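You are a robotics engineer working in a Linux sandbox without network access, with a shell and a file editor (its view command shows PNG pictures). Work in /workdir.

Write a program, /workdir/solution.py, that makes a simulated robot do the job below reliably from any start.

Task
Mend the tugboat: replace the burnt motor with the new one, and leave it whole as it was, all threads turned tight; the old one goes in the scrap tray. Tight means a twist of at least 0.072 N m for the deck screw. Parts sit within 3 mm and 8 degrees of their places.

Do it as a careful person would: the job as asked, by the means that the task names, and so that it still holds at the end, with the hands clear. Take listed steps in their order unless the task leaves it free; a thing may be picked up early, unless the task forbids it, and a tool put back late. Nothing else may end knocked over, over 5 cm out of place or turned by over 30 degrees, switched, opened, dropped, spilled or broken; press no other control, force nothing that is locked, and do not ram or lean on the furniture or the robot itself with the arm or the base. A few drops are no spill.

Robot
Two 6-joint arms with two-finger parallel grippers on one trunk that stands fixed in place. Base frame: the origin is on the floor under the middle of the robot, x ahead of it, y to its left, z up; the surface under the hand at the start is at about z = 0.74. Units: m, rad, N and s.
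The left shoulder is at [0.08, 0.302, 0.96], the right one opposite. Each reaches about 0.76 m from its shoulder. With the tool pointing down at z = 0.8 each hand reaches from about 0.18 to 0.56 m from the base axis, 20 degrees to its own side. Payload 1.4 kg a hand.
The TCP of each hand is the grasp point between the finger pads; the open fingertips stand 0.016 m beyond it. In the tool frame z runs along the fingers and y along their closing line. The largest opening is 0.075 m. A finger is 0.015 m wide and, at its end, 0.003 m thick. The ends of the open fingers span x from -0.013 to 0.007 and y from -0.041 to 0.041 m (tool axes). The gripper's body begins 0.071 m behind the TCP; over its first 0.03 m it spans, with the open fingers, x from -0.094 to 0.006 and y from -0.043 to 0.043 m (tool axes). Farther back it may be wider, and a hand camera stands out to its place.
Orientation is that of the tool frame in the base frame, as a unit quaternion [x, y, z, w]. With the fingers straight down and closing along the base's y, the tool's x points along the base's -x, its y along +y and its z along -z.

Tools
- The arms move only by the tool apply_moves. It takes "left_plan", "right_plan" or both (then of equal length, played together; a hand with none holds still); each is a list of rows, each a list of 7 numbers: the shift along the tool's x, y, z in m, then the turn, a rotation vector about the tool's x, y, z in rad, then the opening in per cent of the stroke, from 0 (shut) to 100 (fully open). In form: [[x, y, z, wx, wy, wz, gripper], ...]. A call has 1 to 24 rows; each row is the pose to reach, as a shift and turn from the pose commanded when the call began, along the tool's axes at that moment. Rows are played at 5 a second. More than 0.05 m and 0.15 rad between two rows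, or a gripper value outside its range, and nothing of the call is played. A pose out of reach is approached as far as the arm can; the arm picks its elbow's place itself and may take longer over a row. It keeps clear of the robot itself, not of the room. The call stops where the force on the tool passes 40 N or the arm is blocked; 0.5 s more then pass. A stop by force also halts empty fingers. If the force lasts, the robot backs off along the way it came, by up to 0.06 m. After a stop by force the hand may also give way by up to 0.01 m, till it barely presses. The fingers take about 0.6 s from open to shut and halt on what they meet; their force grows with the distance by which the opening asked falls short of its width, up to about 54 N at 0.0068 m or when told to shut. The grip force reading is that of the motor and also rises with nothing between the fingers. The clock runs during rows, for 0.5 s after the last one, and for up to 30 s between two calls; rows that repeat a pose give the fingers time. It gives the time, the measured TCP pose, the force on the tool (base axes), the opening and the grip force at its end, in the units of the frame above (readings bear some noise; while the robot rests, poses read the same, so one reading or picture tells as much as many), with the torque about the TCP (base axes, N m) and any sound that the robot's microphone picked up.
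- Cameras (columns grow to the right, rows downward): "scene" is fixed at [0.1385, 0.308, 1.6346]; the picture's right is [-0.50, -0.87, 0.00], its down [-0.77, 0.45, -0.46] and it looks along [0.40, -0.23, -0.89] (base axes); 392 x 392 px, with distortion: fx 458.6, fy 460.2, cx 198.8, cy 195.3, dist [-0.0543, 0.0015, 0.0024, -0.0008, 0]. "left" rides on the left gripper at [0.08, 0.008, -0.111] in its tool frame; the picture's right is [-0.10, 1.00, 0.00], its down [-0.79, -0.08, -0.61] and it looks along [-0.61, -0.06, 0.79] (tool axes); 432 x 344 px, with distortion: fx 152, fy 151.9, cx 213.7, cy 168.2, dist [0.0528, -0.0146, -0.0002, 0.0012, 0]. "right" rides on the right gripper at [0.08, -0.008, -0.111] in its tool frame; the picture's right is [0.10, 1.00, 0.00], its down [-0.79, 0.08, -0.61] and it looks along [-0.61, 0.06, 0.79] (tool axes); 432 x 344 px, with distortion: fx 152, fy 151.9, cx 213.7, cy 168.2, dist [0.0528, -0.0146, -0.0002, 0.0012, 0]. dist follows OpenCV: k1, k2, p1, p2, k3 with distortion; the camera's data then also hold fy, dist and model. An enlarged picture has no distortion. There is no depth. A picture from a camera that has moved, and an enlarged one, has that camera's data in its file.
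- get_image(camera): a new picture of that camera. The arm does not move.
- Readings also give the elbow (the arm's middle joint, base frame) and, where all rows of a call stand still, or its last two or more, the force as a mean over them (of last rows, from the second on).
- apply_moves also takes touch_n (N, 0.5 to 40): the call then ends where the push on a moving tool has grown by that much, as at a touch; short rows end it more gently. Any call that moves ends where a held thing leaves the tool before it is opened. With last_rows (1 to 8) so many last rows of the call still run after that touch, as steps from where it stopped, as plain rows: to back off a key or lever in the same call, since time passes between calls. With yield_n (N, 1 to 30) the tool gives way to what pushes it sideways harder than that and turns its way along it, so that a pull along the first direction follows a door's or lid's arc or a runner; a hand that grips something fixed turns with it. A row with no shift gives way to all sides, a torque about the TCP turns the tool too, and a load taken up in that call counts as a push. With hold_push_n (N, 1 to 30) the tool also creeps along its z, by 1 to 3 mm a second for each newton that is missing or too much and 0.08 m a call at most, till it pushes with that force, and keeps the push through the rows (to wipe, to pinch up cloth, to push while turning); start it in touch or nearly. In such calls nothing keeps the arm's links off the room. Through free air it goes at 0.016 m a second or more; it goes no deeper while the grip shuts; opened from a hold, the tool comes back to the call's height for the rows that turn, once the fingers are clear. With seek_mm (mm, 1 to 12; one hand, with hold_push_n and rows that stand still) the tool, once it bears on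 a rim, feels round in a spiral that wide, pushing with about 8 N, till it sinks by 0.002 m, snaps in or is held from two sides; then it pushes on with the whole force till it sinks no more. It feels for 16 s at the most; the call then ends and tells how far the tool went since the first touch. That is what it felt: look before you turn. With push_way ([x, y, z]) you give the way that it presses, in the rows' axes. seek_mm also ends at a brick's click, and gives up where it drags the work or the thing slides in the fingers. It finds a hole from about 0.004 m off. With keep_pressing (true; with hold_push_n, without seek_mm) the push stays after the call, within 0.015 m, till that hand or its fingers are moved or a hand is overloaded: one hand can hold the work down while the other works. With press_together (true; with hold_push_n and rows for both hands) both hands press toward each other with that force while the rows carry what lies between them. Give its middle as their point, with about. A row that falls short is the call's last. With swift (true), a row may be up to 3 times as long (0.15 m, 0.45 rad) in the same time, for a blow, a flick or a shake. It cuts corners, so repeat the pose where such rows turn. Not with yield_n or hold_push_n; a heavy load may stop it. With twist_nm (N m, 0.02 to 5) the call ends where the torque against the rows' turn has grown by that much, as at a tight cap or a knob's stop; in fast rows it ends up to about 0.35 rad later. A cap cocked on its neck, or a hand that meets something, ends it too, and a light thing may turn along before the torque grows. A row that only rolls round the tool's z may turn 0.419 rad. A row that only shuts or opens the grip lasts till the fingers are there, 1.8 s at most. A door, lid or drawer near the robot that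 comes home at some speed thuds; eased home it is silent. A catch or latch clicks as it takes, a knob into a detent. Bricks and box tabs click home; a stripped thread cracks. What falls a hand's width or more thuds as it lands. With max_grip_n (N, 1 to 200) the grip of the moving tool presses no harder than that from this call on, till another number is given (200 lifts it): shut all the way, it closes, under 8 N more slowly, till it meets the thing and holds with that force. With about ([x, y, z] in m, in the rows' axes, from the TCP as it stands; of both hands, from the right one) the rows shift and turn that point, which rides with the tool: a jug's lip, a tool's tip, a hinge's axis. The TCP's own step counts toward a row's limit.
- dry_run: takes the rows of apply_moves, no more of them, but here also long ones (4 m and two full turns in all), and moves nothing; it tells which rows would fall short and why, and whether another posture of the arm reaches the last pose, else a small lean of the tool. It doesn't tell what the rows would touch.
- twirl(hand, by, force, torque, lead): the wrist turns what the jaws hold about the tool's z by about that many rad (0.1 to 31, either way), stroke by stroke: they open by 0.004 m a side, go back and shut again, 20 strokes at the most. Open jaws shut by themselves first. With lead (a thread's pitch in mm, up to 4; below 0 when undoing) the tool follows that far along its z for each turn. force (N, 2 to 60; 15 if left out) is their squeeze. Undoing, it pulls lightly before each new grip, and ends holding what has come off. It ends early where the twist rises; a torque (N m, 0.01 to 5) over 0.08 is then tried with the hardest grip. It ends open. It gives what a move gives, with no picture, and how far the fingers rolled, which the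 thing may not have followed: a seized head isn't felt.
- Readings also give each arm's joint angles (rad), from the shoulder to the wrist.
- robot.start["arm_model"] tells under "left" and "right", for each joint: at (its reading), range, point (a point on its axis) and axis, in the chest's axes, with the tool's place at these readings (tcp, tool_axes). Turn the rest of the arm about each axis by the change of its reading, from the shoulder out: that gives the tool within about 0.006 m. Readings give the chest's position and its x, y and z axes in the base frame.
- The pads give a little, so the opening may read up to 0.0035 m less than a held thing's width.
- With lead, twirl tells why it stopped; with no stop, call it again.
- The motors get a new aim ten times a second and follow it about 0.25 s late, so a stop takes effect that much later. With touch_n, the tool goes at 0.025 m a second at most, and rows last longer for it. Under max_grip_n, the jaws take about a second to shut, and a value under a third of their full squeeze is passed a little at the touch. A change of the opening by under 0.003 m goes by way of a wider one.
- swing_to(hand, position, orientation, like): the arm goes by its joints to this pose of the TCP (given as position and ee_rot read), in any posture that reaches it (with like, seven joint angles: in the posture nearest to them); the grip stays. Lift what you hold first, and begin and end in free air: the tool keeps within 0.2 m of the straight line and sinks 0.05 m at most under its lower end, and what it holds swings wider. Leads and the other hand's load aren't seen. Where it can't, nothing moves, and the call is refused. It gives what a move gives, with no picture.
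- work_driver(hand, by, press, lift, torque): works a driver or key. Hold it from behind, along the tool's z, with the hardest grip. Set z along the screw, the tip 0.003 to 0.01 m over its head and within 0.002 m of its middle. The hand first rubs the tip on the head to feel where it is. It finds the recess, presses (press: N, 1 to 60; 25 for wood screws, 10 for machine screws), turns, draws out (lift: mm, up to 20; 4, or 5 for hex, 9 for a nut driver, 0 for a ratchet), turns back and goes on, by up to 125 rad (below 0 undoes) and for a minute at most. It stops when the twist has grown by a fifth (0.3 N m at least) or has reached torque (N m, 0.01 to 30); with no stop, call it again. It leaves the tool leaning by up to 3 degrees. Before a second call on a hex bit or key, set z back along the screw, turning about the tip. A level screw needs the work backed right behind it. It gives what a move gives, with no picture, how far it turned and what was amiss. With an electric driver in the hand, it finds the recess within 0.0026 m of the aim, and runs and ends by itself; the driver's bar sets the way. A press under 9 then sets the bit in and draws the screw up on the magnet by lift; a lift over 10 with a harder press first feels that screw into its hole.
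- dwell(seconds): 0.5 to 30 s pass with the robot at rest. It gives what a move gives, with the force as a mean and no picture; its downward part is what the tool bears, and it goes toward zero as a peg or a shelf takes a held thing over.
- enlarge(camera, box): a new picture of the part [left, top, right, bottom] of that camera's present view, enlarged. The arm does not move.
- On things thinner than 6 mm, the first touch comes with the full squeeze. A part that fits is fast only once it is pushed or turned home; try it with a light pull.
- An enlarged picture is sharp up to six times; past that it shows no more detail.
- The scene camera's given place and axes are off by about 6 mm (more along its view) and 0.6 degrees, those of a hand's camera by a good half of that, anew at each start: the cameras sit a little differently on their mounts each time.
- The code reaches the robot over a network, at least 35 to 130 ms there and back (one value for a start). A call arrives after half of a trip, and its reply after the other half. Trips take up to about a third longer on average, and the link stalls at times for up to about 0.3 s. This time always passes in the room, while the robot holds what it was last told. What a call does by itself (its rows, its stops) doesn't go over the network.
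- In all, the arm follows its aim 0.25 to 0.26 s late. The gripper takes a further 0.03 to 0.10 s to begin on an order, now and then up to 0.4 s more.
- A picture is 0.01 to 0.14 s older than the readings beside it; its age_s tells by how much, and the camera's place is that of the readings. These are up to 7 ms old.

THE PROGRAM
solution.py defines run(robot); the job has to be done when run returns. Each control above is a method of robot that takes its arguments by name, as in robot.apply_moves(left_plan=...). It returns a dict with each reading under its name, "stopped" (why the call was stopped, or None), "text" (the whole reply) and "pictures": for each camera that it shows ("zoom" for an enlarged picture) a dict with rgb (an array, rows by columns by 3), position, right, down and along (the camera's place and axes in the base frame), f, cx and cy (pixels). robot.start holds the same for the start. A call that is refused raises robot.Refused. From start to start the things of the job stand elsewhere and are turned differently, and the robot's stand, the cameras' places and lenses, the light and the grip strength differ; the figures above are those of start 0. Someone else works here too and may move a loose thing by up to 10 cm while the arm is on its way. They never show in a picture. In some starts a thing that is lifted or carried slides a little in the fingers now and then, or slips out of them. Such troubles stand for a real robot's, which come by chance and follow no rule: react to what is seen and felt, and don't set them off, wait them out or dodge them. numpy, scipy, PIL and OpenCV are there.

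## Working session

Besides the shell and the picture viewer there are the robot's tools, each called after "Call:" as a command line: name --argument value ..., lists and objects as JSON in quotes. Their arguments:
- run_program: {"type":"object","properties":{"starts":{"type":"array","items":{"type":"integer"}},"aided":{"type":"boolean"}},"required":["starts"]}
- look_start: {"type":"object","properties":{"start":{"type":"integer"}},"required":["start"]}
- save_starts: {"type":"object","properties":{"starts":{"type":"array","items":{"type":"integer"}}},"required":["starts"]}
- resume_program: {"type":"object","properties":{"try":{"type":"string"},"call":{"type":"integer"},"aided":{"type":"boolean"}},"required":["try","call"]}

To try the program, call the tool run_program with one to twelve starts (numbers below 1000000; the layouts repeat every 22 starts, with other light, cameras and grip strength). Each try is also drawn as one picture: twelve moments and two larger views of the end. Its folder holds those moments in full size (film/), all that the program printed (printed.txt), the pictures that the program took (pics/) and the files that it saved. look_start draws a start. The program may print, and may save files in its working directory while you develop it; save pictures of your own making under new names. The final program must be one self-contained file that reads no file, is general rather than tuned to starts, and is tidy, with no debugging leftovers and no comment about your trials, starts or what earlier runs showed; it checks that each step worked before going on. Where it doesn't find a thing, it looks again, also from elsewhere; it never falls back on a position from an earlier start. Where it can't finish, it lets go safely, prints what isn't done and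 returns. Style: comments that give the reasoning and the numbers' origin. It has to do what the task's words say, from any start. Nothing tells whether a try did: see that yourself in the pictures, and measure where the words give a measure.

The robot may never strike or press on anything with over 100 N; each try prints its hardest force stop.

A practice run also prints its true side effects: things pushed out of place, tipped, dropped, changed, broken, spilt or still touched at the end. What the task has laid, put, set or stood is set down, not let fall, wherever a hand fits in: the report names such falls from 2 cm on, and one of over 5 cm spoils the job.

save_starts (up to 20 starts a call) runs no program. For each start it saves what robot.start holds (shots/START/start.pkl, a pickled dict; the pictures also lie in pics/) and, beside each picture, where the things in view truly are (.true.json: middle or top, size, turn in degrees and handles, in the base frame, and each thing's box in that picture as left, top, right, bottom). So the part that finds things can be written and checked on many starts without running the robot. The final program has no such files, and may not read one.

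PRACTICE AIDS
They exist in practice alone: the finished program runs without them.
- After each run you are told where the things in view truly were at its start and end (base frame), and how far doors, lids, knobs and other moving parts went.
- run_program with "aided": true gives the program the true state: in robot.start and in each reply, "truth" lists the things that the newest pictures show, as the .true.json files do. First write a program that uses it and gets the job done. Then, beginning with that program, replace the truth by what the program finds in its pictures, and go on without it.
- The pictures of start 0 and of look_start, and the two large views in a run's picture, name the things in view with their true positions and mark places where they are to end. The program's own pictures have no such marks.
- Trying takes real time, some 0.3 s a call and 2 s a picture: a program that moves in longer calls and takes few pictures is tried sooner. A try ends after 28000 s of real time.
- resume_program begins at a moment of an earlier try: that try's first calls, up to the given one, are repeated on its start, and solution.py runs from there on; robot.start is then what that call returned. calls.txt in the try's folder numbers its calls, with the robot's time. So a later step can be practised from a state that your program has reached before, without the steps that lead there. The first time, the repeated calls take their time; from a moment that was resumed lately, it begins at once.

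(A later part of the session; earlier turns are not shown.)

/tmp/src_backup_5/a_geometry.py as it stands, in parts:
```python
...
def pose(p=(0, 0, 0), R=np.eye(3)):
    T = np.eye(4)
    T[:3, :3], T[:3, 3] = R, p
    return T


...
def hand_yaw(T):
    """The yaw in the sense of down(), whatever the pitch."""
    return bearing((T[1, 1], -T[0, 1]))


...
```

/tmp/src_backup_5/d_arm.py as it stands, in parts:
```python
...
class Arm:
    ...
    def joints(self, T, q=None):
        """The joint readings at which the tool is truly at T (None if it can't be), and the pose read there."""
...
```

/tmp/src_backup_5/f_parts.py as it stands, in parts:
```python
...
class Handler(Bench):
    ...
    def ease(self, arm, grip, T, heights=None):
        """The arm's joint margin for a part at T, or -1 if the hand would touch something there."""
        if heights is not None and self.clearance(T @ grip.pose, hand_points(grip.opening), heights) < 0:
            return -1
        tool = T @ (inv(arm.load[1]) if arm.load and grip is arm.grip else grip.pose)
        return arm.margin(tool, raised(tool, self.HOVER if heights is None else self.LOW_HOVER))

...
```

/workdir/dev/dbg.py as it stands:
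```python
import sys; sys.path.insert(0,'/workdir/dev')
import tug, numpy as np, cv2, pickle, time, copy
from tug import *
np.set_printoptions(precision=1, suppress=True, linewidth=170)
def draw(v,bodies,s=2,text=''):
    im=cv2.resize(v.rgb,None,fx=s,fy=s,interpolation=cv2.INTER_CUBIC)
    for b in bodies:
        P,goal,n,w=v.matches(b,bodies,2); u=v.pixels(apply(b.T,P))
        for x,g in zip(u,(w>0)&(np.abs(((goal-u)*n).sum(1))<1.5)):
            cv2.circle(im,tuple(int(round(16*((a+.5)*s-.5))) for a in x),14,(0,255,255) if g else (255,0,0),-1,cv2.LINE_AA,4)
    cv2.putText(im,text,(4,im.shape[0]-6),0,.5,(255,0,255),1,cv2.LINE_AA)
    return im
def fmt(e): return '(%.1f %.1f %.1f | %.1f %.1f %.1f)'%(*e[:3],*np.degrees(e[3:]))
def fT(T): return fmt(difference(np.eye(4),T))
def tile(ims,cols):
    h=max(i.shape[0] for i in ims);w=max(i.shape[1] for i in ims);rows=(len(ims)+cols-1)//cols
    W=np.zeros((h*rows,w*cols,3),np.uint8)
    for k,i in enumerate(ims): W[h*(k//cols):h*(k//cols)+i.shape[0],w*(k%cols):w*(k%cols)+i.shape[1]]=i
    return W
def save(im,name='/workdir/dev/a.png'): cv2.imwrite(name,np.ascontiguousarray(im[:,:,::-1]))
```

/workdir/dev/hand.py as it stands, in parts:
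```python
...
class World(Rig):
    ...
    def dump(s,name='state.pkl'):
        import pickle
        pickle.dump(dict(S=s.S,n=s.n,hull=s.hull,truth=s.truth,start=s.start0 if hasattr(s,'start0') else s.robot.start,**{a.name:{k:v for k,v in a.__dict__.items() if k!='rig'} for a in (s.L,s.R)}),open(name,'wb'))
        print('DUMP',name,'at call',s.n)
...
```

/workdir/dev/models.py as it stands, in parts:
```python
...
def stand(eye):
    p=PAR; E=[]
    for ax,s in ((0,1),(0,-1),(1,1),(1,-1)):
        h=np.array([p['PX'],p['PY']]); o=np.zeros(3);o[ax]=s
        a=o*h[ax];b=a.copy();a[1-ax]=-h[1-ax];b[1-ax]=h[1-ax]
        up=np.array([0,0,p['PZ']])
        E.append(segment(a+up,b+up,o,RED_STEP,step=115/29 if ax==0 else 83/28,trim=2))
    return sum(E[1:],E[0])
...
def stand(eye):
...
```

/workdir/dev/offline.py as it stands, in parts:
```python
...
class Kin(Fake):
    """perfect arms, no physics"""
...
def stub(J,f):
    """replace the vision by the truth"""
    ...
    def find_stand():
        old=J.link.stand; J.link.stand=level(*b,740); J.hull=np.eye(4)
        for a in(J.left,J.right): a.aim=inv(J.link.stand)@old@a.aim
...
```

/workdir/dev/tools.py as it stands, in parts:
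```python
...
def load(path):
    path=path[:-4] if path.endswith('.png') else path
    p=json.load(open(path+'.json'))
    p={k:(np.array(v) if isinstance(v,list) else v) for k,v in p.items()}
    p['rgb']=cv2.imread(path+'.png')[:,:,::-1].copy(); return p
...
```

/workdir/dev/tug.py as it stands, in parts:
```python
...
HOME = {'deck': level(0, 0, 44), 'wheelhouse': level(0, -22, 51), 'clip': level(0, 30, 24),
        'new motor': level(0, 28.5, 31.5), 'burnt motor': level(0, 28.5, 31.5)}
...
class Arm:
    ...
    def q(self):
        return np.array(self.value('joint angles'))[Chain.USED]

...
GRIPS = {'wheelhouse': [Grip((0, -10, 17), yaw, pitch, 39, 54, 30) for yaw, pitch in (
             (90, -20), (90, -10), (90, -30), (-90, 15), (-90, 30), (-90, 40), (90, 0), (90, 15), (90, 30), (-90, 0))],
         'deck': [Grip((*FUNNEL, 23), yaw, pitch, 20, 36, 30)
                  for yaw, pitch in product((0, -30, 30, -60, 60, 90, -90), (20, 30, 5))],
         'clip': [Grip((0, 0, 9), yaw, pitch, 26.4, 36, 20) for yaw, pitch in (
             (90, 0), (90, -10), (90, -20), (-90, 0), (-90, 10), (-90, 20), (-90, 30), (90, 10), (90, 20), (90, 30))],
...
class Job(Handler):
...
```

```bash
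cd /workdir/runs; head -3 058_start56/calls.txt; tail -3 058_start56/calls.txt; wc -l 058_start56/calls.txt 058_start50/calls.txt; ls 058_start56/pics | tail -40 | tr '\n' ' '; cat 058_start56/pics/409_zoom.json; python3 - <<'E'
import json,glob
for s in (56,50):
    print(s)
    for f in sorted(glob.glob(f'/workdir/runs/058_start{s}/pics/*.json'))[-26:]:
        j=json.load(open(f)); print(f[-13:],[round(x,3) for x in j['position']],[round(x,2) for x in j['along']],round(j.get('f',0)))
E
```

```text
1 2.6 s apply_moves
2 4.5 s apply_moves
3 4.6 s enlarge
373 666.9 s apply_moves
374 672.4 s apply_moves
375 674.6 s apply_moves
  375 058_start56/calls.txt
  399 058_start50/calls.txt
  774 total
364_zoom.json 364_zoom.png 365_zoom.json 365_zoom.png 368_zoom.json 368_zoom.png 373_zoom.json 373_zoom.png 377_zoom.json 377_zoom.png 378_zoom.json 378_zoom.png 379_zoom.json 379_zoom.png 388_zoom.json 388_zoom.png 389_zoom.json 389_zoom.png 392_zoom.json 392_zoom.png 393_zoom.json 393_zoom.png 394_zoom.json 394_zoom.png 395_zoom.json 395_zoom.png 396_zoom.json 396_zoom.png 397_zoom.json 397_zoom.png 398_zoom.json 398_zoom.png 400_zoom.json 400_zoom.png 401_zoom.json 401_zoom.png 404_zoom.json 404_zoom.png 409_zoom.json 409_zoom.png {"position": [0.5055, -0.046, 0.813], "right": [-0.5409, 0.836, -0.0915], "down": [0.0035, 0.1111, 0.9939], "along": [0.8411, 0.5373, -0.0631], "f": 910.5, "cx": 206.4, "cy": 263.2, "age_s": 0.096}56
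338_zoom.json [0.502, 0.123, 0.923] [0.08, 0.61, -0.79] 267
345_zoom.json [0.501, 0.122, 0.93] [0.08, 0.61, -0.79] 733
346_zoom.json [0.501, 0.122, 0.93] [0.08, 0.61, -0.79] 272
348_zoom.json [0.326, 0.13, 0.901] [0.07, 0.63, -0.78] 741
349_zoom.json [0.326, 0.13, 0.9] [0.07, 0.63, -0.78] 240
350_zoom.json [0.327, 0.13, 0.9] [0.07, 0.63, -0.77] 154
364_zoom.json [0.343, 0.079, 0.833] [-0.1, 0.98, -0.18] 299
365_zoom.json [0.343, 0.079, 0.833] [-0.1, 0.98, -0.18] 804
368_zoom.json [0.351, 0.08, 0.82] [-0.12, 0.98, -0.18] 915
373_zoom.json [0.354, 0.082, 0.831] [-0.12, 0.98, -0.17] 899
377_zoom.json [0.538, -0.135, 0.836] [0.91, 0.4, -0.13] 908
378_zoom.json [0.538, -0.135, 0.836] [0.91, 0.4, -0.13] 250
379_zoom.json [0.538, -0.135, 0.836] [0.91, 0.4, -0.13] 307
388_zoom.json [0.497, -0.044, 0.81] [0.84, 0.55, 0.0] 254
389_zoom.json [0.497, -0.044, 0.81] [0.84, 0.55, 0.0] 800
392_zoom.json [0.501, -0.046, 0.794] [0.85, 0.53, 0.01] 915
393_zoom.json [0.501, -0.046, 0.794] [0.85, 0.53, 0.01] 154
394_zoom.json [0.501, -0.046, 0.793] [0.85, 0.53, 0.01] 331
395_zoom.json [0.404, 0.85, 1.396] [0.15, -0.8, -0.58] 530
396_zoom.json [0.404, 0.85, 1.396] [0.15, -0.8, -0.58] 2365
397_zoom.json [0.404, 0.85, 1.396] [0.15, -0.8, -0.58] 2368
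398_zoom.json [0.404, 0.85, 1.396] [0.15, -0.8, -0.58] 2377
400_zoom.json [0.504, -0.046, 0.818] [0.84, 0.54, -0.05] 259
401_zoom.json [0.504, -0.046, 0.818] [0.84, 0.54, -0.06] 750
404_zoom.json [0.504, -0.046, 0.804] [0.84, 0.54, -0.07] 915
409_zoom.json [0.505, -0.046, 0.813] [0.84, 0.54, -0.06] 910
50
357_zoom.json [0.398, 0.075, 0.915] [0.07, 0.47, -0.88] 726
358_zoom.json [0.398, 0.075, 0.915] [0.07, 0.47, -0.88] 267
359_zoom.json [0.398, 0.075, 0.915] [0.07, 0.47, -0.88] 154
371_zoom.json [0.415, 0.234, 0.889] [-0.06, -0.74, -0.67] 271
372_zoom.json [0.415, 0.234, 0.889] [-0.06, -0.74, -0.67] 753
375_zoom.json [0.412, 0.232, 0.875] [-0.05, -0.74, -0.67] 914
380_zoom.json [0.416, 0.233, 0.886] [-0.04, -0.75, -0.66] 739
383_zoom.json [0.447, 0.014, 0.844] [0.72, -0.63, -0.31] 745
384_zoom.json [0.447, 0.014, 0.844] [0.72, -0.63, -0.31] 524
385_zoom.json [0.447, 0.014, 0.844] [0.72, -0.63, -0.3] 338
396_zoom.json [0.457, 0.188, 0.889] [0.15, -0.73, -0.67] 277
397_zoom.json [0.457, 0.188, 0.889] [0.15, -0.73, -0.66] 785
400_zoom.json [0.457, 0.184, 0.876] [0.16, -0.74, -0.66] 914
405_zoom.json [0.461, 0.186, 0.885] [0.15, -0.74, -0.66] 765
408_zoom.json [0.561, 0.103, 0.923] [0.07, 0.74, -0.67] 286
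410_zoom.json [0.561, 0.103, 0.923] [0.07, 0.74, -0.67] 773
412_zoom.json [0.557, 0.105, 0.896] [0.07, 0.74, -0.67] 266
416_zoom.json [0.556, 0.108, 0.896] [0.06, 0.75, -0.66] 267
420_zoom.json [0.556, 0.107, 0.894] [0.06, 0.75, -0.66] 264
429_zoom.json [0.558, 0.105, 0.881] [0.06, 0.75, -0.66] 242
430_zoom.json [0.558, 0.106, 0.881] [0.06, 0.75, -0.66] 773
432_zoom.json [0.56, 0.106, 0.927] [0.07, 0.75, -0.66] 293
433_zoom.json [0.559, 0.106, 0.928] [0.06, 0.75, -0.66] 772
436_zoom.json [0.416, 0.031, 0.885] [0.4, 0.63, -0.67] 773
437_zoom.json [0.416, 0.031, 0.885] [0.4, 0.63, -0.67] 402
438_zoom.json [0.417, 0.031, 0.885] [0.4, 0.63, -0.67] 154
```

View /workdir/runs/058_start56/film.png

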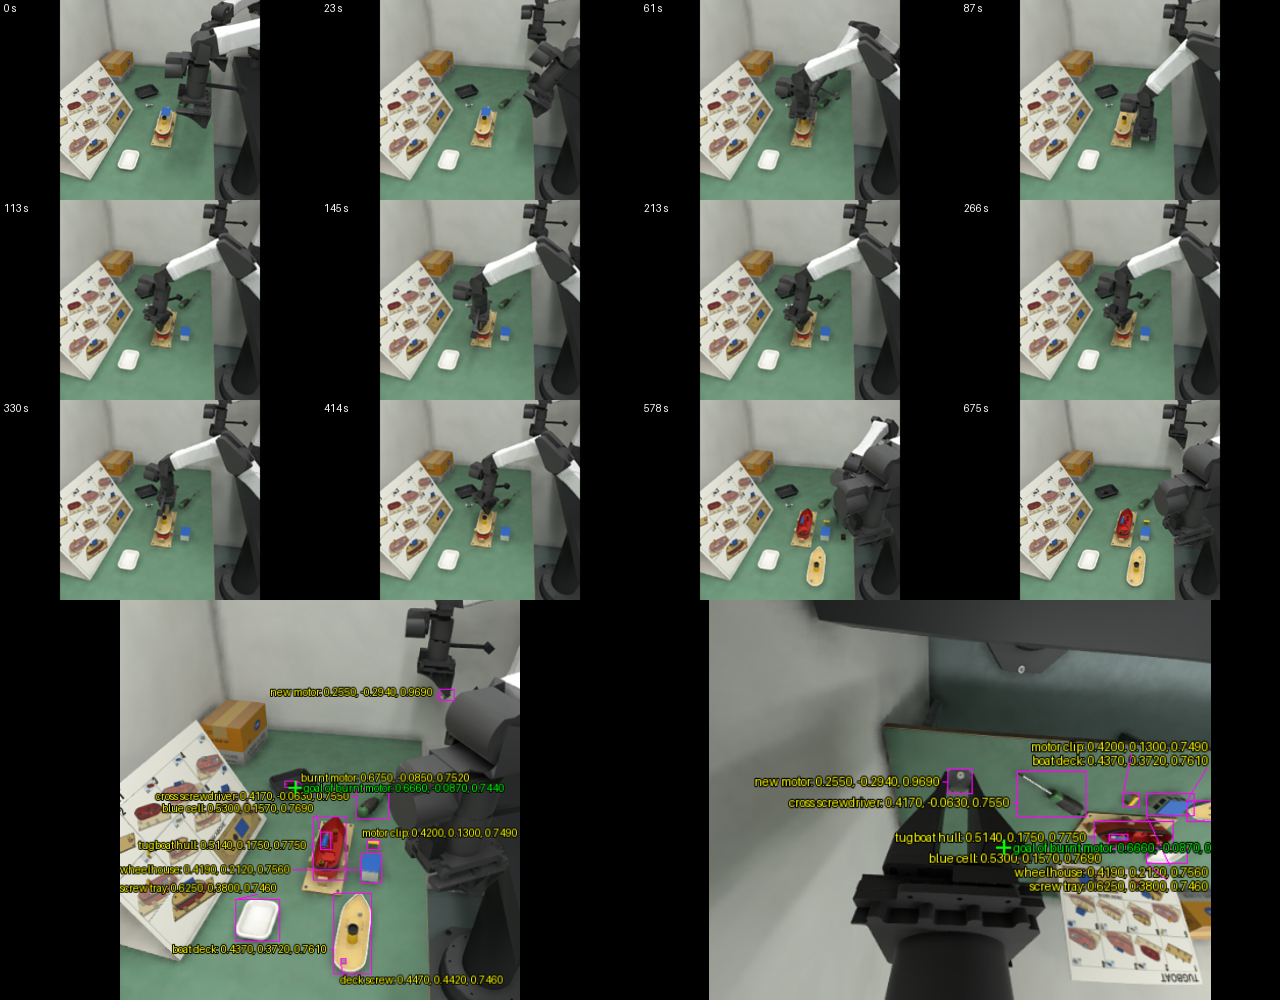

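```bash
cd /workdir/dev; cat > /workdir/solution.py <<'E'
import pickle
def run(robot):
    s=robot.start
    print(s['text'][:1800])
    pickle.dump({k:v for k,v in s.items() if k!='pictures'},open('reply.pkl','wb'))
E
sed -n '/^def hand_shape/,/^# ---/p' src/b_shapes.py | head -60; cat offline.py; cat plan_test.py
```

```text
def hand_shape(gap):
    """The fingers, gap apart, and the gripper's body, in the tool frame."""
    def line(a, b, out, n, start, end):
        return edge(a + np.linspace(start, end, n)[:, None] * (b - a), unit(b - a), out, DARK)
    edges, solids = [], [Solid(box((-94, 8), (-gap / 2 - 32, gap / 2 + 32), (-110, -48)))]
    for side in (1, -1):
        back, front = (np.array(p) * [1, side, 1] + [0, side * gap / 2, 0] for p in (
            [[6, 2.8, 15.5], [6, 7.6, -11.3], [6, 12.8, -24], [6, 30, -50]],
            [[6, 0, 15.5], [-6.4, 0, 15.5], [-26.9, .5, -9], [-70, 0, -50], [6, 0, -50]]))
        edges += [line(back[0], back[1], (0, side, 0), 14, .1, .9), line(back[1], back[2], (0, side, 0), 14, .1, 1),
                  line(front[0], back[0], UP, 4, .3, .6), line(front[0], front[1], (0, -side, 0), 8, .25, .85),
                  line(front[1], front[2], (0, -side, 0), 14, .15, 1)]
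        solids.append(Solid(np.r_[back[[0, 1, 3]], front]))
    return Shape(edges, solids)


def hand_points(gap):
    """The corners of the fingers, the gripper's body, the camera and the wrist, in the tool frame."""
    fingers = [(x, side * (gap / 2 + thick * k), z) for k in (0, 1) for side in (1, -1) for x, thick, z in (
        (6, 3, 15.5), (-6, 3, 15.5), (6, 5, 3), (-16, 5, 3), (6, 8, -10), (-27, 8, -10), (6, 15, -30),
        (-38, 11, -20), (-49, 15, -30), (-60, 22, -40), (6, 30, -50), (-70, 30, -50))]
    return np.r_[fingers, box(np.linspace(-100, 12, 5), np.linspace(-50, 50, 5), (-66, -110)),
                 box((60, 78, 94), (-24, 0, 24), (-108, -135)), box((-95, 10), (-50, 50), (-170, -240))]


SCREWS = {'aft': (9, 70), 'fore': (-5, -35)}
FUNNEL = (0, 22)
STAND = Shape([contour(oblong(42, 116, 8), WOOD, 4)]
              + [contour(circle(x, y, 8.5, 3.4), METAL, 1.7) for x, y in product((-34, 34), (-109, 109))],
              [Solid(box((-42, 42), (-116, 116), (0, 8)))])
HULL_BODY = Solid(np.r_[gunwale(48, 1.2)[::3], gunwale(8)[::3] * [.9, .87, 1]])
CLOSED_HULL = Shape(solids=[HULL_BODY])
OPEN_HULL = Shape([contour(gunwale(48, -1.2), GREY_ON_RED, 4, inward=True)]
                  + [contour(circle(x, y, 48, 5.4), (0, 1, -.5), 2) for x, y in SCREWS.values()],
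                  [HULL_BODY, Solid(post(0, -12, 2.5, 48, 63))])
# The other parts have their origins on their undersides; HOME says where these lie in the hull.
DECK = Shape([contour(gunwale(12, 1.2), WHITE, 5), contour(gunwale(12, -1.2), WHITE, 5, inward=True)],
             [Solid(np.r_[gunwale(4, 1.2)[::3], gunwale(7, 1.2)[::3]]), Solid(box((-20, 20), (-50, 50), (0, 4))),
              Solid(post(*FUNNEL, 10, 7, 34)), Solid(post(*FUNNEL, 10, 34, 42), (-1, 0, 0), 2)])
WHEELHOUSE = Shape(solids=[Solid(box((-20.1, 20.1), (-27, 27), (31, 33)), BLUE, 2.5),
                           Solid(box((-18.7, 18.7), (-25, 25), (0, 31)), WHITE, 2.5)])
CLIP = Shape(solids=[Solid(box(xs, (-5, 5), zs), YELLOW)
                     for xs, zs in (((-13.4, 13.4), (16, 18)), ((-13.4, -11), (0, 16.5)), ((11, 13.4), (0, 16.5)))])
NEW_MOTOR, BURNT_MOTOR = motor_shape(True), motor_shape(False)
SCREW_CAP = Shape(solids=[Solid(np.r_[circle(0, 0, -1.4, 4.4), circle(0, 0, 0, 3.5)], METAL, 1.)])
# The tray's outer wall mirrors the mat, so only its rim counts.
TRAY = Shape(solids=[Solid(np.r_[rounded(60.5, 50.5, 19, 21), rounded(60.5, 50.5, 22.5, 21),
                                 rounded(58.5, 48.5, 24.5, 19)], (1, -1.7, .7), 4),
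                     Solid(np.r_[rounded(56, 46, 19, 17), rounded(52, 43, 0, 15)])])
TRAY_FLOOR = oblong(48, 38, 4)
SHAPES = {'deck': DECK, 'wheelhouse': WHEELHOUSE, 'clip': CLIP, 'new motor': NEW_MOTOR, 'burnt motor': BURNT_MOTOR,
          'scrap tray': TRAY}
HOME = {'deck': level(0, 0, 44), 'wheelhouse': level(0, -22, 51), 'clip': level(0, 30, 24),
        'new motor': level(0, 28.5, 31.5), 'burnt motor': level(0, 28.5, 31.5)}


"""fake robot from a saved start: enlarge is emulated by resampling the start picture"""
import sys,pickle,json; sys.path.insert(0,'/workdir/dev')
import numpy as np, cv2
class Fake:
    def __init__(s,n):
        s.start=pickle.load(open(f'/workdir/shots/{n}/start.pkl','rb')); s.truth={}; s.n=0
        for c in ('scene','left','right'):
            for t in json.load(open(f'/workdir/shots/{n}/pics/000_{c}.true.json'))['things']:
                if 'centre' in t: s.truth[t['name']]=t
    def enlarge(s,camera,box):
        s.n+=1
        p=s.start['pictures'][camera]; h,w=p['rgb'].shape[:2]; k=w/(box[2]-box[0])
        K=np.array([[p['f'],0,p['cx']],[0,p['fy'],p['cy']],[0,0,1]]); N=np.array([[p['f']*k,0,(p['cx']-box[0])*k],[0,p['f']*k,(p['cy']-box[1])*k],[0,0,1]])
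        m=cv2.initUndistortRectifyMap(K,p['dist'],None,N,(w,h),cv2.CV_32FC1)
        return {'pictures':{'zoom':dict(rgb=cv2.remap(p['rgb'],*m,cv2.INTER_CUBIC),f=N[0,0],cx=N[0,2],cy=N[1,2])}}

import tug
from tug import *
class Kin(Fake):
    """perfect arms, no physics"""
    class Refused(Exception): pass
    def __init__(s,n):
        super().__init__(n); s.r=dict(s.start); s.rows=0; s.log=[]
        s.chain={a:Chain(s.start['arm_model'][a],pose((0,0,960))) for a in('left','right')}
    def apply_moves(s,left_plan=None,right_plan=None,**k):
        r=dict(s.r,text='',stopped=None)
        for a,plan in(('left',left_plan),('right',right_plan)):
            if plan is None: continue
            assert 1<=len(plan)<=24; s.rows+=len(plan)+3
            T0=pose(1000*np.array(r[a+'_position']),Rotation.from_quat(r[a+'_ee_rot']).as_matrix()); q=np.array(r[a+'_joint angles'])[Chain.USED]; P=T0
            for row in plan:
                T=T0@pose(1000*np.array(row[:3]),rot(row[3:6])); m=miss(P,T); P=T
                assert m[0]<58*(3 if k.get('swift') else 1) and m[1]<11*(3 if k.get('swift') else 1),m
                q2=s.chain[a].solve(T,q)
                if q2 is None: r['text']='out of reach'; print('OUT OF REACH'); break
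                q=q2
            r[a+'_position']=T[:3,3]/1000; r[a+'_ee_rot']=Rotation.from_matrix(T[:3,:3]).as_quat(); r[a+'_joint angles']=np.insert(q,2,0); r[a+'_finger_gap']=row[6]*.00075
        s.r=r; return r
def stub(J,f):
    """replace the vision by the truth"""
    b=1000*np.array(f.truth['tugboat hull']['centre'][:2])
    def place(n,z):
        t=f.truth[n]; return level(*(1000*np.array(t['centre'][:2])-b),z,t['yaw']-90)
    def find_stand():
        old=J.link.stand; J.link.stand=level(*b,740); J.hull=np.eye(4)
        for a in(J.left,J.right): a.aim=inv(J.link.stand)@old@a.aim
    def survey():
        c=J.chart; c.seen[:]=True; c.bare[:]=True
        c.bare&=~c.cover(apply(place('cross screwdriver',0),box((-17,17),(-102,102),(0,))),5)
        c.bare&=~c.cover(box((75,145),(159,249),(0,)),3)
        c.bare&=~c.cover(box((max(190,place('new motor',0)[0,3]+35),400),(-230,230),(0,)))
    def find(n):
        if n=='new motor' and n not in J.loose: J.loose[n]=place(n,7.5)@level(0,-4.2,0)
        if n=='scrap tray': J.loose[n]=place(n,0)@level(yaw=90)
    J.find_stand,J.survey,J.find=find_stand,survey,find
    J.look=lambda *a,**k:True
    J.locate=lambda *a,**k:True
    J.check_load=lambda *a,**k:True
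    J.chart.add=lambda *a:None
    for a in(J.left,J.right):
        a.calibrate=lambda:None; a.shoot=lambda *a,**k:None
    def close_on(arm,name,grip,where):
        arm.jaws(grip.width); arm.load,arm.grip=(name,inv(arm.true)@where@level(yaw=grip.skew)),grip; return True
    J.close_on=close_on
    J.offset=lambda *a:(0,0)
    for a in(J.left,J.right): a.press=lambda *a,**k:setattr(J.link,'heard','pop snap')
from dbg import *
from offline import *
import traceback
from multiprocessing import Pool
def one(S):
    f=Kin(S); J=Job(f); stub(J,f); t=time.time(); out=f'{S}: '
    J.undo=J.tighten=lambda s: (r:=J.reach_screw(s),J.notes.append([*r,J.lean]) if len(J.notes)<4 else 0,J.hop(s,r[1]),J.hop(s,r[0]),J.rise(J.left)); J.seat_of=lambda a,n: HOME[n]
    J.notes=[]
    ld=J.lay_down
    def lay(arm,T,*a,**k): J.notes.append(f'{arm.name[0]}:{arm.load[0][:5]}({T[0,3]:.0f},{T[1,3]:.0f},{heading(T):.0f})'); return ld(arm,T,*a,**k)
    J.lay_down=lay
    pu=J.pick_up
    def pick(name,arm,grip,a): J.notes.append(f'{arm.name[0]}^{name[:5]}[{hand_yaw(grip.pose)-grip.skew:.0f},{np.degrees(np.arcsin(-grip.pose[2,0])):.0f},{grip.skew}]'); return pu(name,arm,grip,a)
    J.pick_up=pick
    try:
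        for text,g in J.steps(): g()
    except Exception as e: out+=f'FAIL at {text}: {e!r} '+(traceback.format_exc()[-300:] if not isinstance(e,Failed) else '')
    return out+' '.join(str(n if isinstance(n,str) else [int(x) for x in n]) for n in J.notes)+f' rows {f.rows} {time.time()-t:.0f}s'
if __name__=='__main__':
    for r in Pool(2).imap(one,[int(a) for a in sys.argv[1:]] or range(22)): print(r)
```

Call:
resume_program --try "058_start56" --call 363

```text
start 56: the program ran to its end; ended at 643 s after 0 calls; force stops 0; side effects: tug motor is still touched; picture: runs/060_start56/film.png
truly, at the start (base frame, m): tugboat hull middle [0.515, 0.176, 0.775], turned -90.0 degrees; new motor middle [0.625, 0.027, 0.748], turned -153.0 degrees; boat deck middle [0.515, 0.176, 0.805], turned -90.0 degrees; wheelhouse middle [0.515, 0.154, 0.808], turned -90.0 degrees; scrap tray top [0.666, -0.087, 0.744], turned -141.0 degrees; cross screwdriver middle [0.417, -0.063, 0.755], turned -117.0 degrees; screw tray middle [0.625, 0.38, 0.746], turned -90.0 degrees
truly, at the end (base frame, m): tugboat hull middle [0.514, 0.175, 0.775], turned -90.0 degrees; new motor middle [0.425, 0.156, 0.825], turned -173.0 degrees; boat deck middle [0.437, 0.372, 0.761], turned -91.0 degrees; blue cell middle [0.53, 0.157, 0.769], turned -90.0 degrees; motor clip middle [0.42, 0.13, 0.749], turned -89.0 degrees; deck screw middle [0.447, 0.442, 0.746], turned 50.0 degrees; deck screw middle [0.429, 0.336, 0.745], turned 51.0 degrees; wheelhouse middle [0.419, 0.212, 0.756], turned -91.0 degrees; burnt motor middle [0.675, -0.085, 0.752], turned 18.0 degrees; scrap tray top [0.666, -0.087, 0.744], turned -141.0 degrees; cross screwdriver middle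 [0.417, -0.063, 0.755], turned -117.0 degrees; screw tray middle [0.625, 0.38, 0.746], turned -90.0 degrees; scrap tray middle [0.666, -0.087, 0.752], turned -141.0 degrees; tugboat leaflet middle [0.813, 0.274, 0.873], turned -95.0 degrees
clock: 643.0
left_position: [0.2721, 0.4314, 0.9815]
left_ee_rot: [-0.221, 0.975, 0.002, -0.014]
left_force: [0.7, -0.5, -0.6]
left_torque: [0.08, -0.02, 0.05]
left_finger_gap: 0.032
left_finger_force: 0.2
left_joint angles: [-0.531, 0.103, 0.0, 1.716, 1.347, 1.583, -0.087]
left_elbow: [0.101, 0.3241, 1.223]
right_position: [0.4138, 0.1643, 0.8456]
right_ee_rot: [-0.069, 0.933, 0.049, 0.349]
right_force: [5.1, 10.6, -0.8]
right_torque: [0.08, 0.01, 0.06]
right_finger_gap: 0.0188
right_finger_force: 22.2
right_joint angles: [1.011, 0.979, 0.0, 1.011, 0.604, 2.065, 0.723]
right_elbow: [0.187, -0.097, 1.1069]
right joints allow a turn about the tool's z of: [1.222, -2.793]
chest position: [-0.0001, -0.0, 0.9599]
chest axes: [[1.0, 0.0, 0.0], [0.0, 1.0, 0.0], [0.0, 0.0, 1.0]]
```

Call:
resume_program --try "058_start50" --call 396

```text
start 50: the program ran to its end; ended at 749 s after 0 calls; force stops 0; side effects: none; picture: runs/061_start50/film.png
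truly, at the start (base frame, m): tugboat hull middle [0.565, 0.176, 0.775], turned -90.0 degrees; new motor middle [0.481, 0.088, 0.748], turned -73.0 degrees; boat deck middle [0.565, 0.176, 0.805], turned -90.0 degrees; wheelhouse middle [0.565, 0.154, 0.808], turned -90.0 degrees; scrap tray top [0.555, -0.072, 0.744], turned -87.0 degrees; cross screwdriver middle [0.423, -0.049, 0.755], turned -110.0 degrees; scrap tray middle [0.555, -0.072, 0.752], turned -87.0 degrees
truly, at the end (base frame, m): tugboat hull middle [0.565, 0.175, 0.775], turned -90.0 degrees; new motor middle [0.473, 0.121, 0.748], turned 60.0 degrees; boat deck middle [0.485, 0.371, 0.761], turned -91.0 degrees; blue cell middle [0.581, 0.157, 0.769], turned -90.0 degrees; motor clip middle [0.391, 0.212, 0.749], turned -89.0 degrees; wheelhouse middle [0.47, 0.21, 0.756], turned -90.0 degrees; burnt motor middle [0.553, -0.069, 0.752], turned 147.0 degrees; scrap tray top [0.556, -0.072, 0.744], turned -87.0 degrees; cross screwdriver middle [0.423, -0.049, 0.755], turned -110.0 degrees; scrap tray middle [0.556, -0.072, 0.752], turned -87.0 degrees; screw tray middle [0.675, 0.38, 0.746], turned -90.0 degrees; tugboat leaflet middle [0.853, 0.229, 0.873], turned -96.0 degrees
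clock: 749.2
left_position: [0.4674, 0.1161, 0.7583]
left_ee_rot: [-0.49, 0.867, 0.067, 0.063]
left_force: [0.3, -0.1, 1.3]
left_mean force: [-0.35, 0.26, 1.51]
left_torque: [0.01, 0.04, 0.01]
left_finger_gap: 0.032
left_finger_force: 0.1
left_joint angles: [0.394, 0.944, 0.0, 1.323, 0.904, 1.754, 1.426]
left_elbow: [0.2759, 0.2101, 1.115]
right_position: [0.2585, -0.2948, 0.9838]
right_ee_rot: [0.011, 1.0, -0.016, -0.021]
right_force: [-1.1, 0.6, 0.4]
right_mean force: [-0.12, 0.12, -0.05]
right_torque: [0.04, -0.01, -0.05]
right_finger_gap: 0.0
right_finger_force: 40.1
right_joint angles: [0.038, -0.073, 0.0, 1.888, 1.368, 1.602, 0.061]
right_elbow: [0.0609, -0.3, 1.223]
left joints allow a turn about the tool's z of: [3.665, -0.524]
chest position: [0.0001, -0.0001, 0.96]
chest axes: [[1.0, 0.0, 0.0], [0.0, 1.0, 0.0], [0.0, 0.0, 1.0]]
```

```bash
cd /workdir/dev; cat > /tmp/t1.py <<'E'
import sys; sys.path.insert(0,'/workdir/dev')
from dbg import *
np.set_printoptions(precision=3)
r=pickle.load(open('/workdir/runs/061_start50/reply.pkl','rb'))
print(r.keys())
m=r['arm_model']['left']; print(np.array(m['range']))
print(np.array(r['arm_model']['right']['range']))
E
python3 /tmp/t1.py
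```

```text
dict_keys(['stopped', 'text', 'clock', 'left_position', 'left_ee_rot', 'left_force', 'left_mean force', 'left_torque', 'left_finger_gap', 'left_finger_force', 'left_joint angles', 'left_elbow', 'right_position', 'right_ee_rot', 'right_force', 'right_mean force', 'right_torque', 'right_finger_gap', 'right_finger_force', 'right_joint angles', 'right_elbow', "left joints allow a turn about the tool's z of", 'chest position', 'chest axes', 'arm_model'])
[[-2.583  3.019]
 [-1.536  2.059]
 [ 0.     0.   ]
 [ 0.035  3.054]
 [-1.536  1.536]
 [ 0.035  3.107]
 [-2.059  2.059]]
[[-2.583  3.019]
 [-1.536  2.059]
 [ 0.     0.   ]
 [ 0.035  3.054]
 [-1.536  1.536]
 [ 0.035  3.107]
 [-2.059  2.059]]
```

```bash
cd /workdir/dev; sed -n 1,12p ../runs/051_start25/log.txt | cut -c1-420; cat > /tmp/t2.py <<'E'
import sys; sys.path.insert(0,'/workdir/dev')
from dbg import *
from offline import *
for S in (6,1,4,2,7,8,3,0):
    f=Kin(S); J=Job(f); stub(J,f); J.find_stand()
    print(S,J.link.stand[:2,3])
    for name in ('new motor','clip','deck','wheelhouse'):
        out=[]
        for g in GRIPS[name]:
            if g.in_boat:
                e=J.ease(J.left,g,HOME[name]); q=J.left.joints(HOME[name]@g.pose)[0]
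                if e>0: out.append(f"({hand_yaw(g.pose):.0f},{np.degrees(np.arcsin(-g.pose[2,0])):.0f}):{e:.2f}/{q[2]:.2f}")
        print('  ',name,' '.join(out[:10]))
E
python3 /tmp/t2.py
```

```text
#0 rest right
#1 rest left
#2 travel left (-80.0 50.0 110.0 | 0.0 160.0 0.0)
#3 rest left
#4 travel right (-80.0 -250.0 110.0 | 0.0 160.0 0.0)
#5 rest right
left hand would fall short: row 8, 9, 10, 11, 12, 13, 14, 15, 16, 17, 18, 19, 20, 21, 22, 23 (row 8: the arm would meet the robot's body; short by 0.011 m and 0.0 rad; no clear posture reaches the last pose from here)
left hand would fall short: row 12, 13, 14, 15, 16, 17, 18, 19, 20, 21, 22, 23 (row 12: the arm would meet the robot's body; short by 0.004 m and 0.0 rad; no clear posture reaches the last pose from here)
6 [565. 176.]
   new motor (90,-0):0.08/0.87 (90,-10):0.10/0.91 (90,10):0.04/0.78 (-90,10):0.04/0.78 (-90,20):0.08/0.87 (-90,30):0.10/0.91
   clip (90,-0):0.07/0.86 (90,-10):0.10/0.90 (90,-20):0.11/0.91 (-90,10):0.03/0.77 (-90,20):0.07/0.86 (-90,30):0.10/0.91 (90,10):0.03/0.76
   deck (-0,20):0.18/1.17 (-0,30):0.30/1.50 (-30,20):0.18/1.16 (-30,30):0.30/1.48 (30,20):0.14/1.07 (30,30):0.25/1.35 (-60,20):0.13/1.03 (-60,30):0.22/1.28 (60,20):0.05/0.85 (60,30):0.11/0.98
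   wheelhouse (90,-20):0.07/0.87 (90,-10):0.02/0.77 (90,-30):0.11/0.92 (-90,30):0.02/0.79 (-90,40):0.08/0.89
1 [515. 176.]
   new motor (90,-0):0.25/1.32 (90,-10):0.26/1.35 (90,10):0.23/1.27 (-90,10):0.23/1.27 (90,20):0.20/1.18 (-90,20):0.25/1.33 (-90,30):0.26/1.36
   clip (90,-0):0.24/1.32 (90,-10):0.26/1.35 (90,-20):0.27/1.36 (-90,-0):0.20/1.18 (-90,10):0.22/1.26 (-90,20):0.24/1.32 (-90,30):0.26/1.35 (90,10):0.22/1.26 (90,20):0.19/1.17 (90,30):0.13/1.04
   deck (-0,20):0.31/1.52 (-0,30):0.40/1.78 (-0,5):0.12/1.00 (-30,20):0.30/1.51 (-30,30):0.39/1.77 (-30,5):0.12/1.01 (30,20):0.28/1.44 (30,30):0.35/1.65 (30,5):0.13/1.05 (-60,20):0.27/1.42
   wheelhouse (90,-20):0.25/1.33 (90,-10):0.22/1.27 (90,-30):0.26/1.36 (-90,15):0.16/1.13 (-90,30):0.22/1.27 (-90,40):0.25/1.34 (90,-0):0.18/1.18 (90,15):0.08/0.98 (-90,-0):0.07/0.90
4 [515. 126.]
   new motor (90,-0):0.23/1.27 (90,-10):0.26/1.33 (90,10):0.19/1.17 (-90,10):0.19/1.17 (90,20):0.12/1.02 (-90,20):0.23/1.27 (-90,30):0.26/1.34
   clip (90,-0):0.22/1.26 (90,-10):0.25/1.33 (90,-20):0.27/1.37 (-90,-0):0.14/1.02 (-90,10):0.19/1.16 (-90,20):0.23/1.26 (-90,30):0.25/1.34 (90,10):0.19/1.15 (90,20):0.12/1.01
   deck (-0,20):0.27/1.43 (-0,30):0.37/1.69 (-0,5):0.05/0.86 (-30,20):0.28/1.44 (-30,30):0.37/1.71 (-30,5):0.05/0.85 (30,20):0.24/1.33 (30,30):0.31/1.52 (30,5):0.09/0.93 (-60,20):0.25/1.36
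   wheelhouse (90,-20):0.23/1.29 (90,-10):0.19/1.19 (90,-30):0.26/1.36 (-90,15):0.10/0.97 (-90,30):0.19/1.20 (-90,40):0.24/1.31 (90,-0):0.14/1.05
2 [515.  76.]
   new motor (90,-0):0.17/1.16 (90,-10):0.23/1.27 (90,10):0.11/1.01 (-90,10):0.14/1.02 (90,20):0.01/0.77 (-90,20):0.19/1.17 (-90,30):0.24/1.28
   clip (90,-0):0.17/1.15 (90,-10):0.23/1.26 (90,-20):0.26/1.34 (-90,-0):0.04/0.77 (-90,10):0.13/1.00 (-90,20):0.19/1.16 (-90,30):0.23/1.28 (90,10):0.10/0.99
   deck (-0,20):0.22/1.28 (-0,30):0.33/1.57 (-30,20):0.23/1.31 (-30,30):0.34/1.62 (30,20):0.18/1.16 (30,30):0.25/1.35 (-60,20):0.21/1.25 (-60,30):0.30/1.50 (60,20):0.08/0.93 (60,30):0.09/0.94
   wheelhouse (90,-20):0.15/1.20 (90,-10):0.10/1.06 (90,-30):0.18/1.31 (-90,30):0.15/1.08 (-90,40):0.21/1.24 (90,-0):0.05/0.85
7 [515.  26.]
   new motor (90,-0):0.08/0.99 (90,-10):0.13/1.16 (90,10):0.01/0.74 (-90,10):0.03/0.76 (-90,20):0.13/1.01 (-90,30):0.20/1.18
   clip (90,-0):0.07/0.98 (90,-10):0.13/1.14 (90,-20):0.17/1.26 (-90,10):0.01/0.73 (-90,20):0.13/0.99 (-90,30):0.19/1.17 (90,10):0.00/0.71
   deck (-0,20):0.15/1.08 (-0,30):0.27/1.40 (-30,20):0.17/1.14 (-30,30):0.30/1.48 (30,20):0.07/0.90 (30,30):0.16/1.12 (-60,20):0.15/1.08 (-60,30):0.26/1.39 (-90,20):0.07/0.89 (-90,30):0.15/1.09
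   wheelhouse (90,-20):0.05/1.06 (90,-10):0.01/0.84 (90,-30):0.07/1.21 (-90,30):0.07/0.88 (-90,40):0.16/1.11
8 [465. 176.]
   new motor (90,-0):0.36/1.65 (90,-10):0.37/1.68 (90,10):0.29/1.60 (-90,10):0.34/1.60 (90,20):0.20/1.53 (-90,20):0.36/1.65 (-90,30):0.37/1.68
   clip (90,-0):0.36/1.64 (90,-10):0.37/1.67 (90,-20):0.38/1.68 (-90,-0):0.32/1.52 (-90,10):0.34/1.60 (-90,20):0.36/1.65 (-90,30):0.37/1.68 (90,10):0.29/1.59 (90,20):0.20/1.52 (90,30):0.09/1.41
   deck (-0,20):0.40/1.80 (-0,30):0.48/2.03 (-0,5):0.26/1.40 (-30,20):0.40/1.80 (-30,30):0.48/2.02 (-30,5):0.26/1.40 (30,20):0.38/1.73 (30,30):0.44/1.90 (30,5):0.28/1.44 (-60,20):0.38/1.72
   wheelhouse (90,-20):0.35/1.65 (90,-10):0.29/1.60 (90,-30):0.37/1.69 (-90,15):0.29/1.48 (-90,30):0.34/1.61 (-90,40):0.36/1.66 (90,-0):0.22/1.52 (90,15):0.10/1.37 (-90,-0):0.23/1.31
3 [465.  26.]
   new motor (90,-0):0.03/1.37 (90,-10):0.09/1.50 (-90,10):0.21/1.21 (-90,20):0.27/1.38 (-90,30):0.32/1.52
   clip (90,-0):0.03/1.36 (90,-10):0.09/1.50 (90,-20):0.13/1.60 (-90,-0):0.12/0.97 (-90,10):0.20/1.20 (-90,20):0.26/1.37 (-90,30):0.31/1.51
   deck (-0,20):0.27/1.41 (-0,30):0.35/1.65 (-0,5):0.08/0.92 (-30,20):0.28/1.46 (-30,30):0.38/1.74 (-30,5):0.06/0.88 (30,20):0.22/1.28 (30,30):0.27/1.41 (30,5):0.11/1.00 (-60,20):0.27/1.42
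   wheelhouse (90,-30):0.02/1.55 (-90,15):0.09/0.93 (-90,30):0.23/1.29 (-90,40):0.29/1.46
0 [415. 176.]
   new motor (90,-0):0.35/1.92 (90,-10):0.44/1.95 (90,10):0.26/1.87 (-90,10):0.44/1.88 (90,20):0.16/1.80 (-90,20):0.45/1.93 (-90,30):0.46/1.95
   clip (90,-0):0.35/1.92 (90,-10):0.43/1.95 (90,-20):0.47/1.95 (-90,-0):0.41/1.80 (-90,10):0.43/1.87 (-90,20):0.45/1.92 (-90,30):0.46/1.95 (90,10):0.26/1.87 (90,20):0.16/1.79 (90,30):0.04/1.70
   deck (-0,20):0.48/2.04 (-0,30):0.55/2.24 (-0,5):0.37/1.70 (-30,20):0.48/2.04 (-30,30):0.55/2.25 (-30,5):0.37/1.70 (30,20):0.46/1.97 (30,30):0.51/2.11 (30,5):0.38/1.73 (-60,20):0.46/1.98
   wheelhouse (90,-20):0.33/1.92 (90,-10):0.26/1.87 (90,-30):0.40/1.96 (-90,15):0.39/1.76 (-90,30):0.43/1.88 (-90,40):0.45/1.94 (90,-0):0.18/1.80 (90,15):0.05/1.65 (-90,-0):0.33/1.60
```

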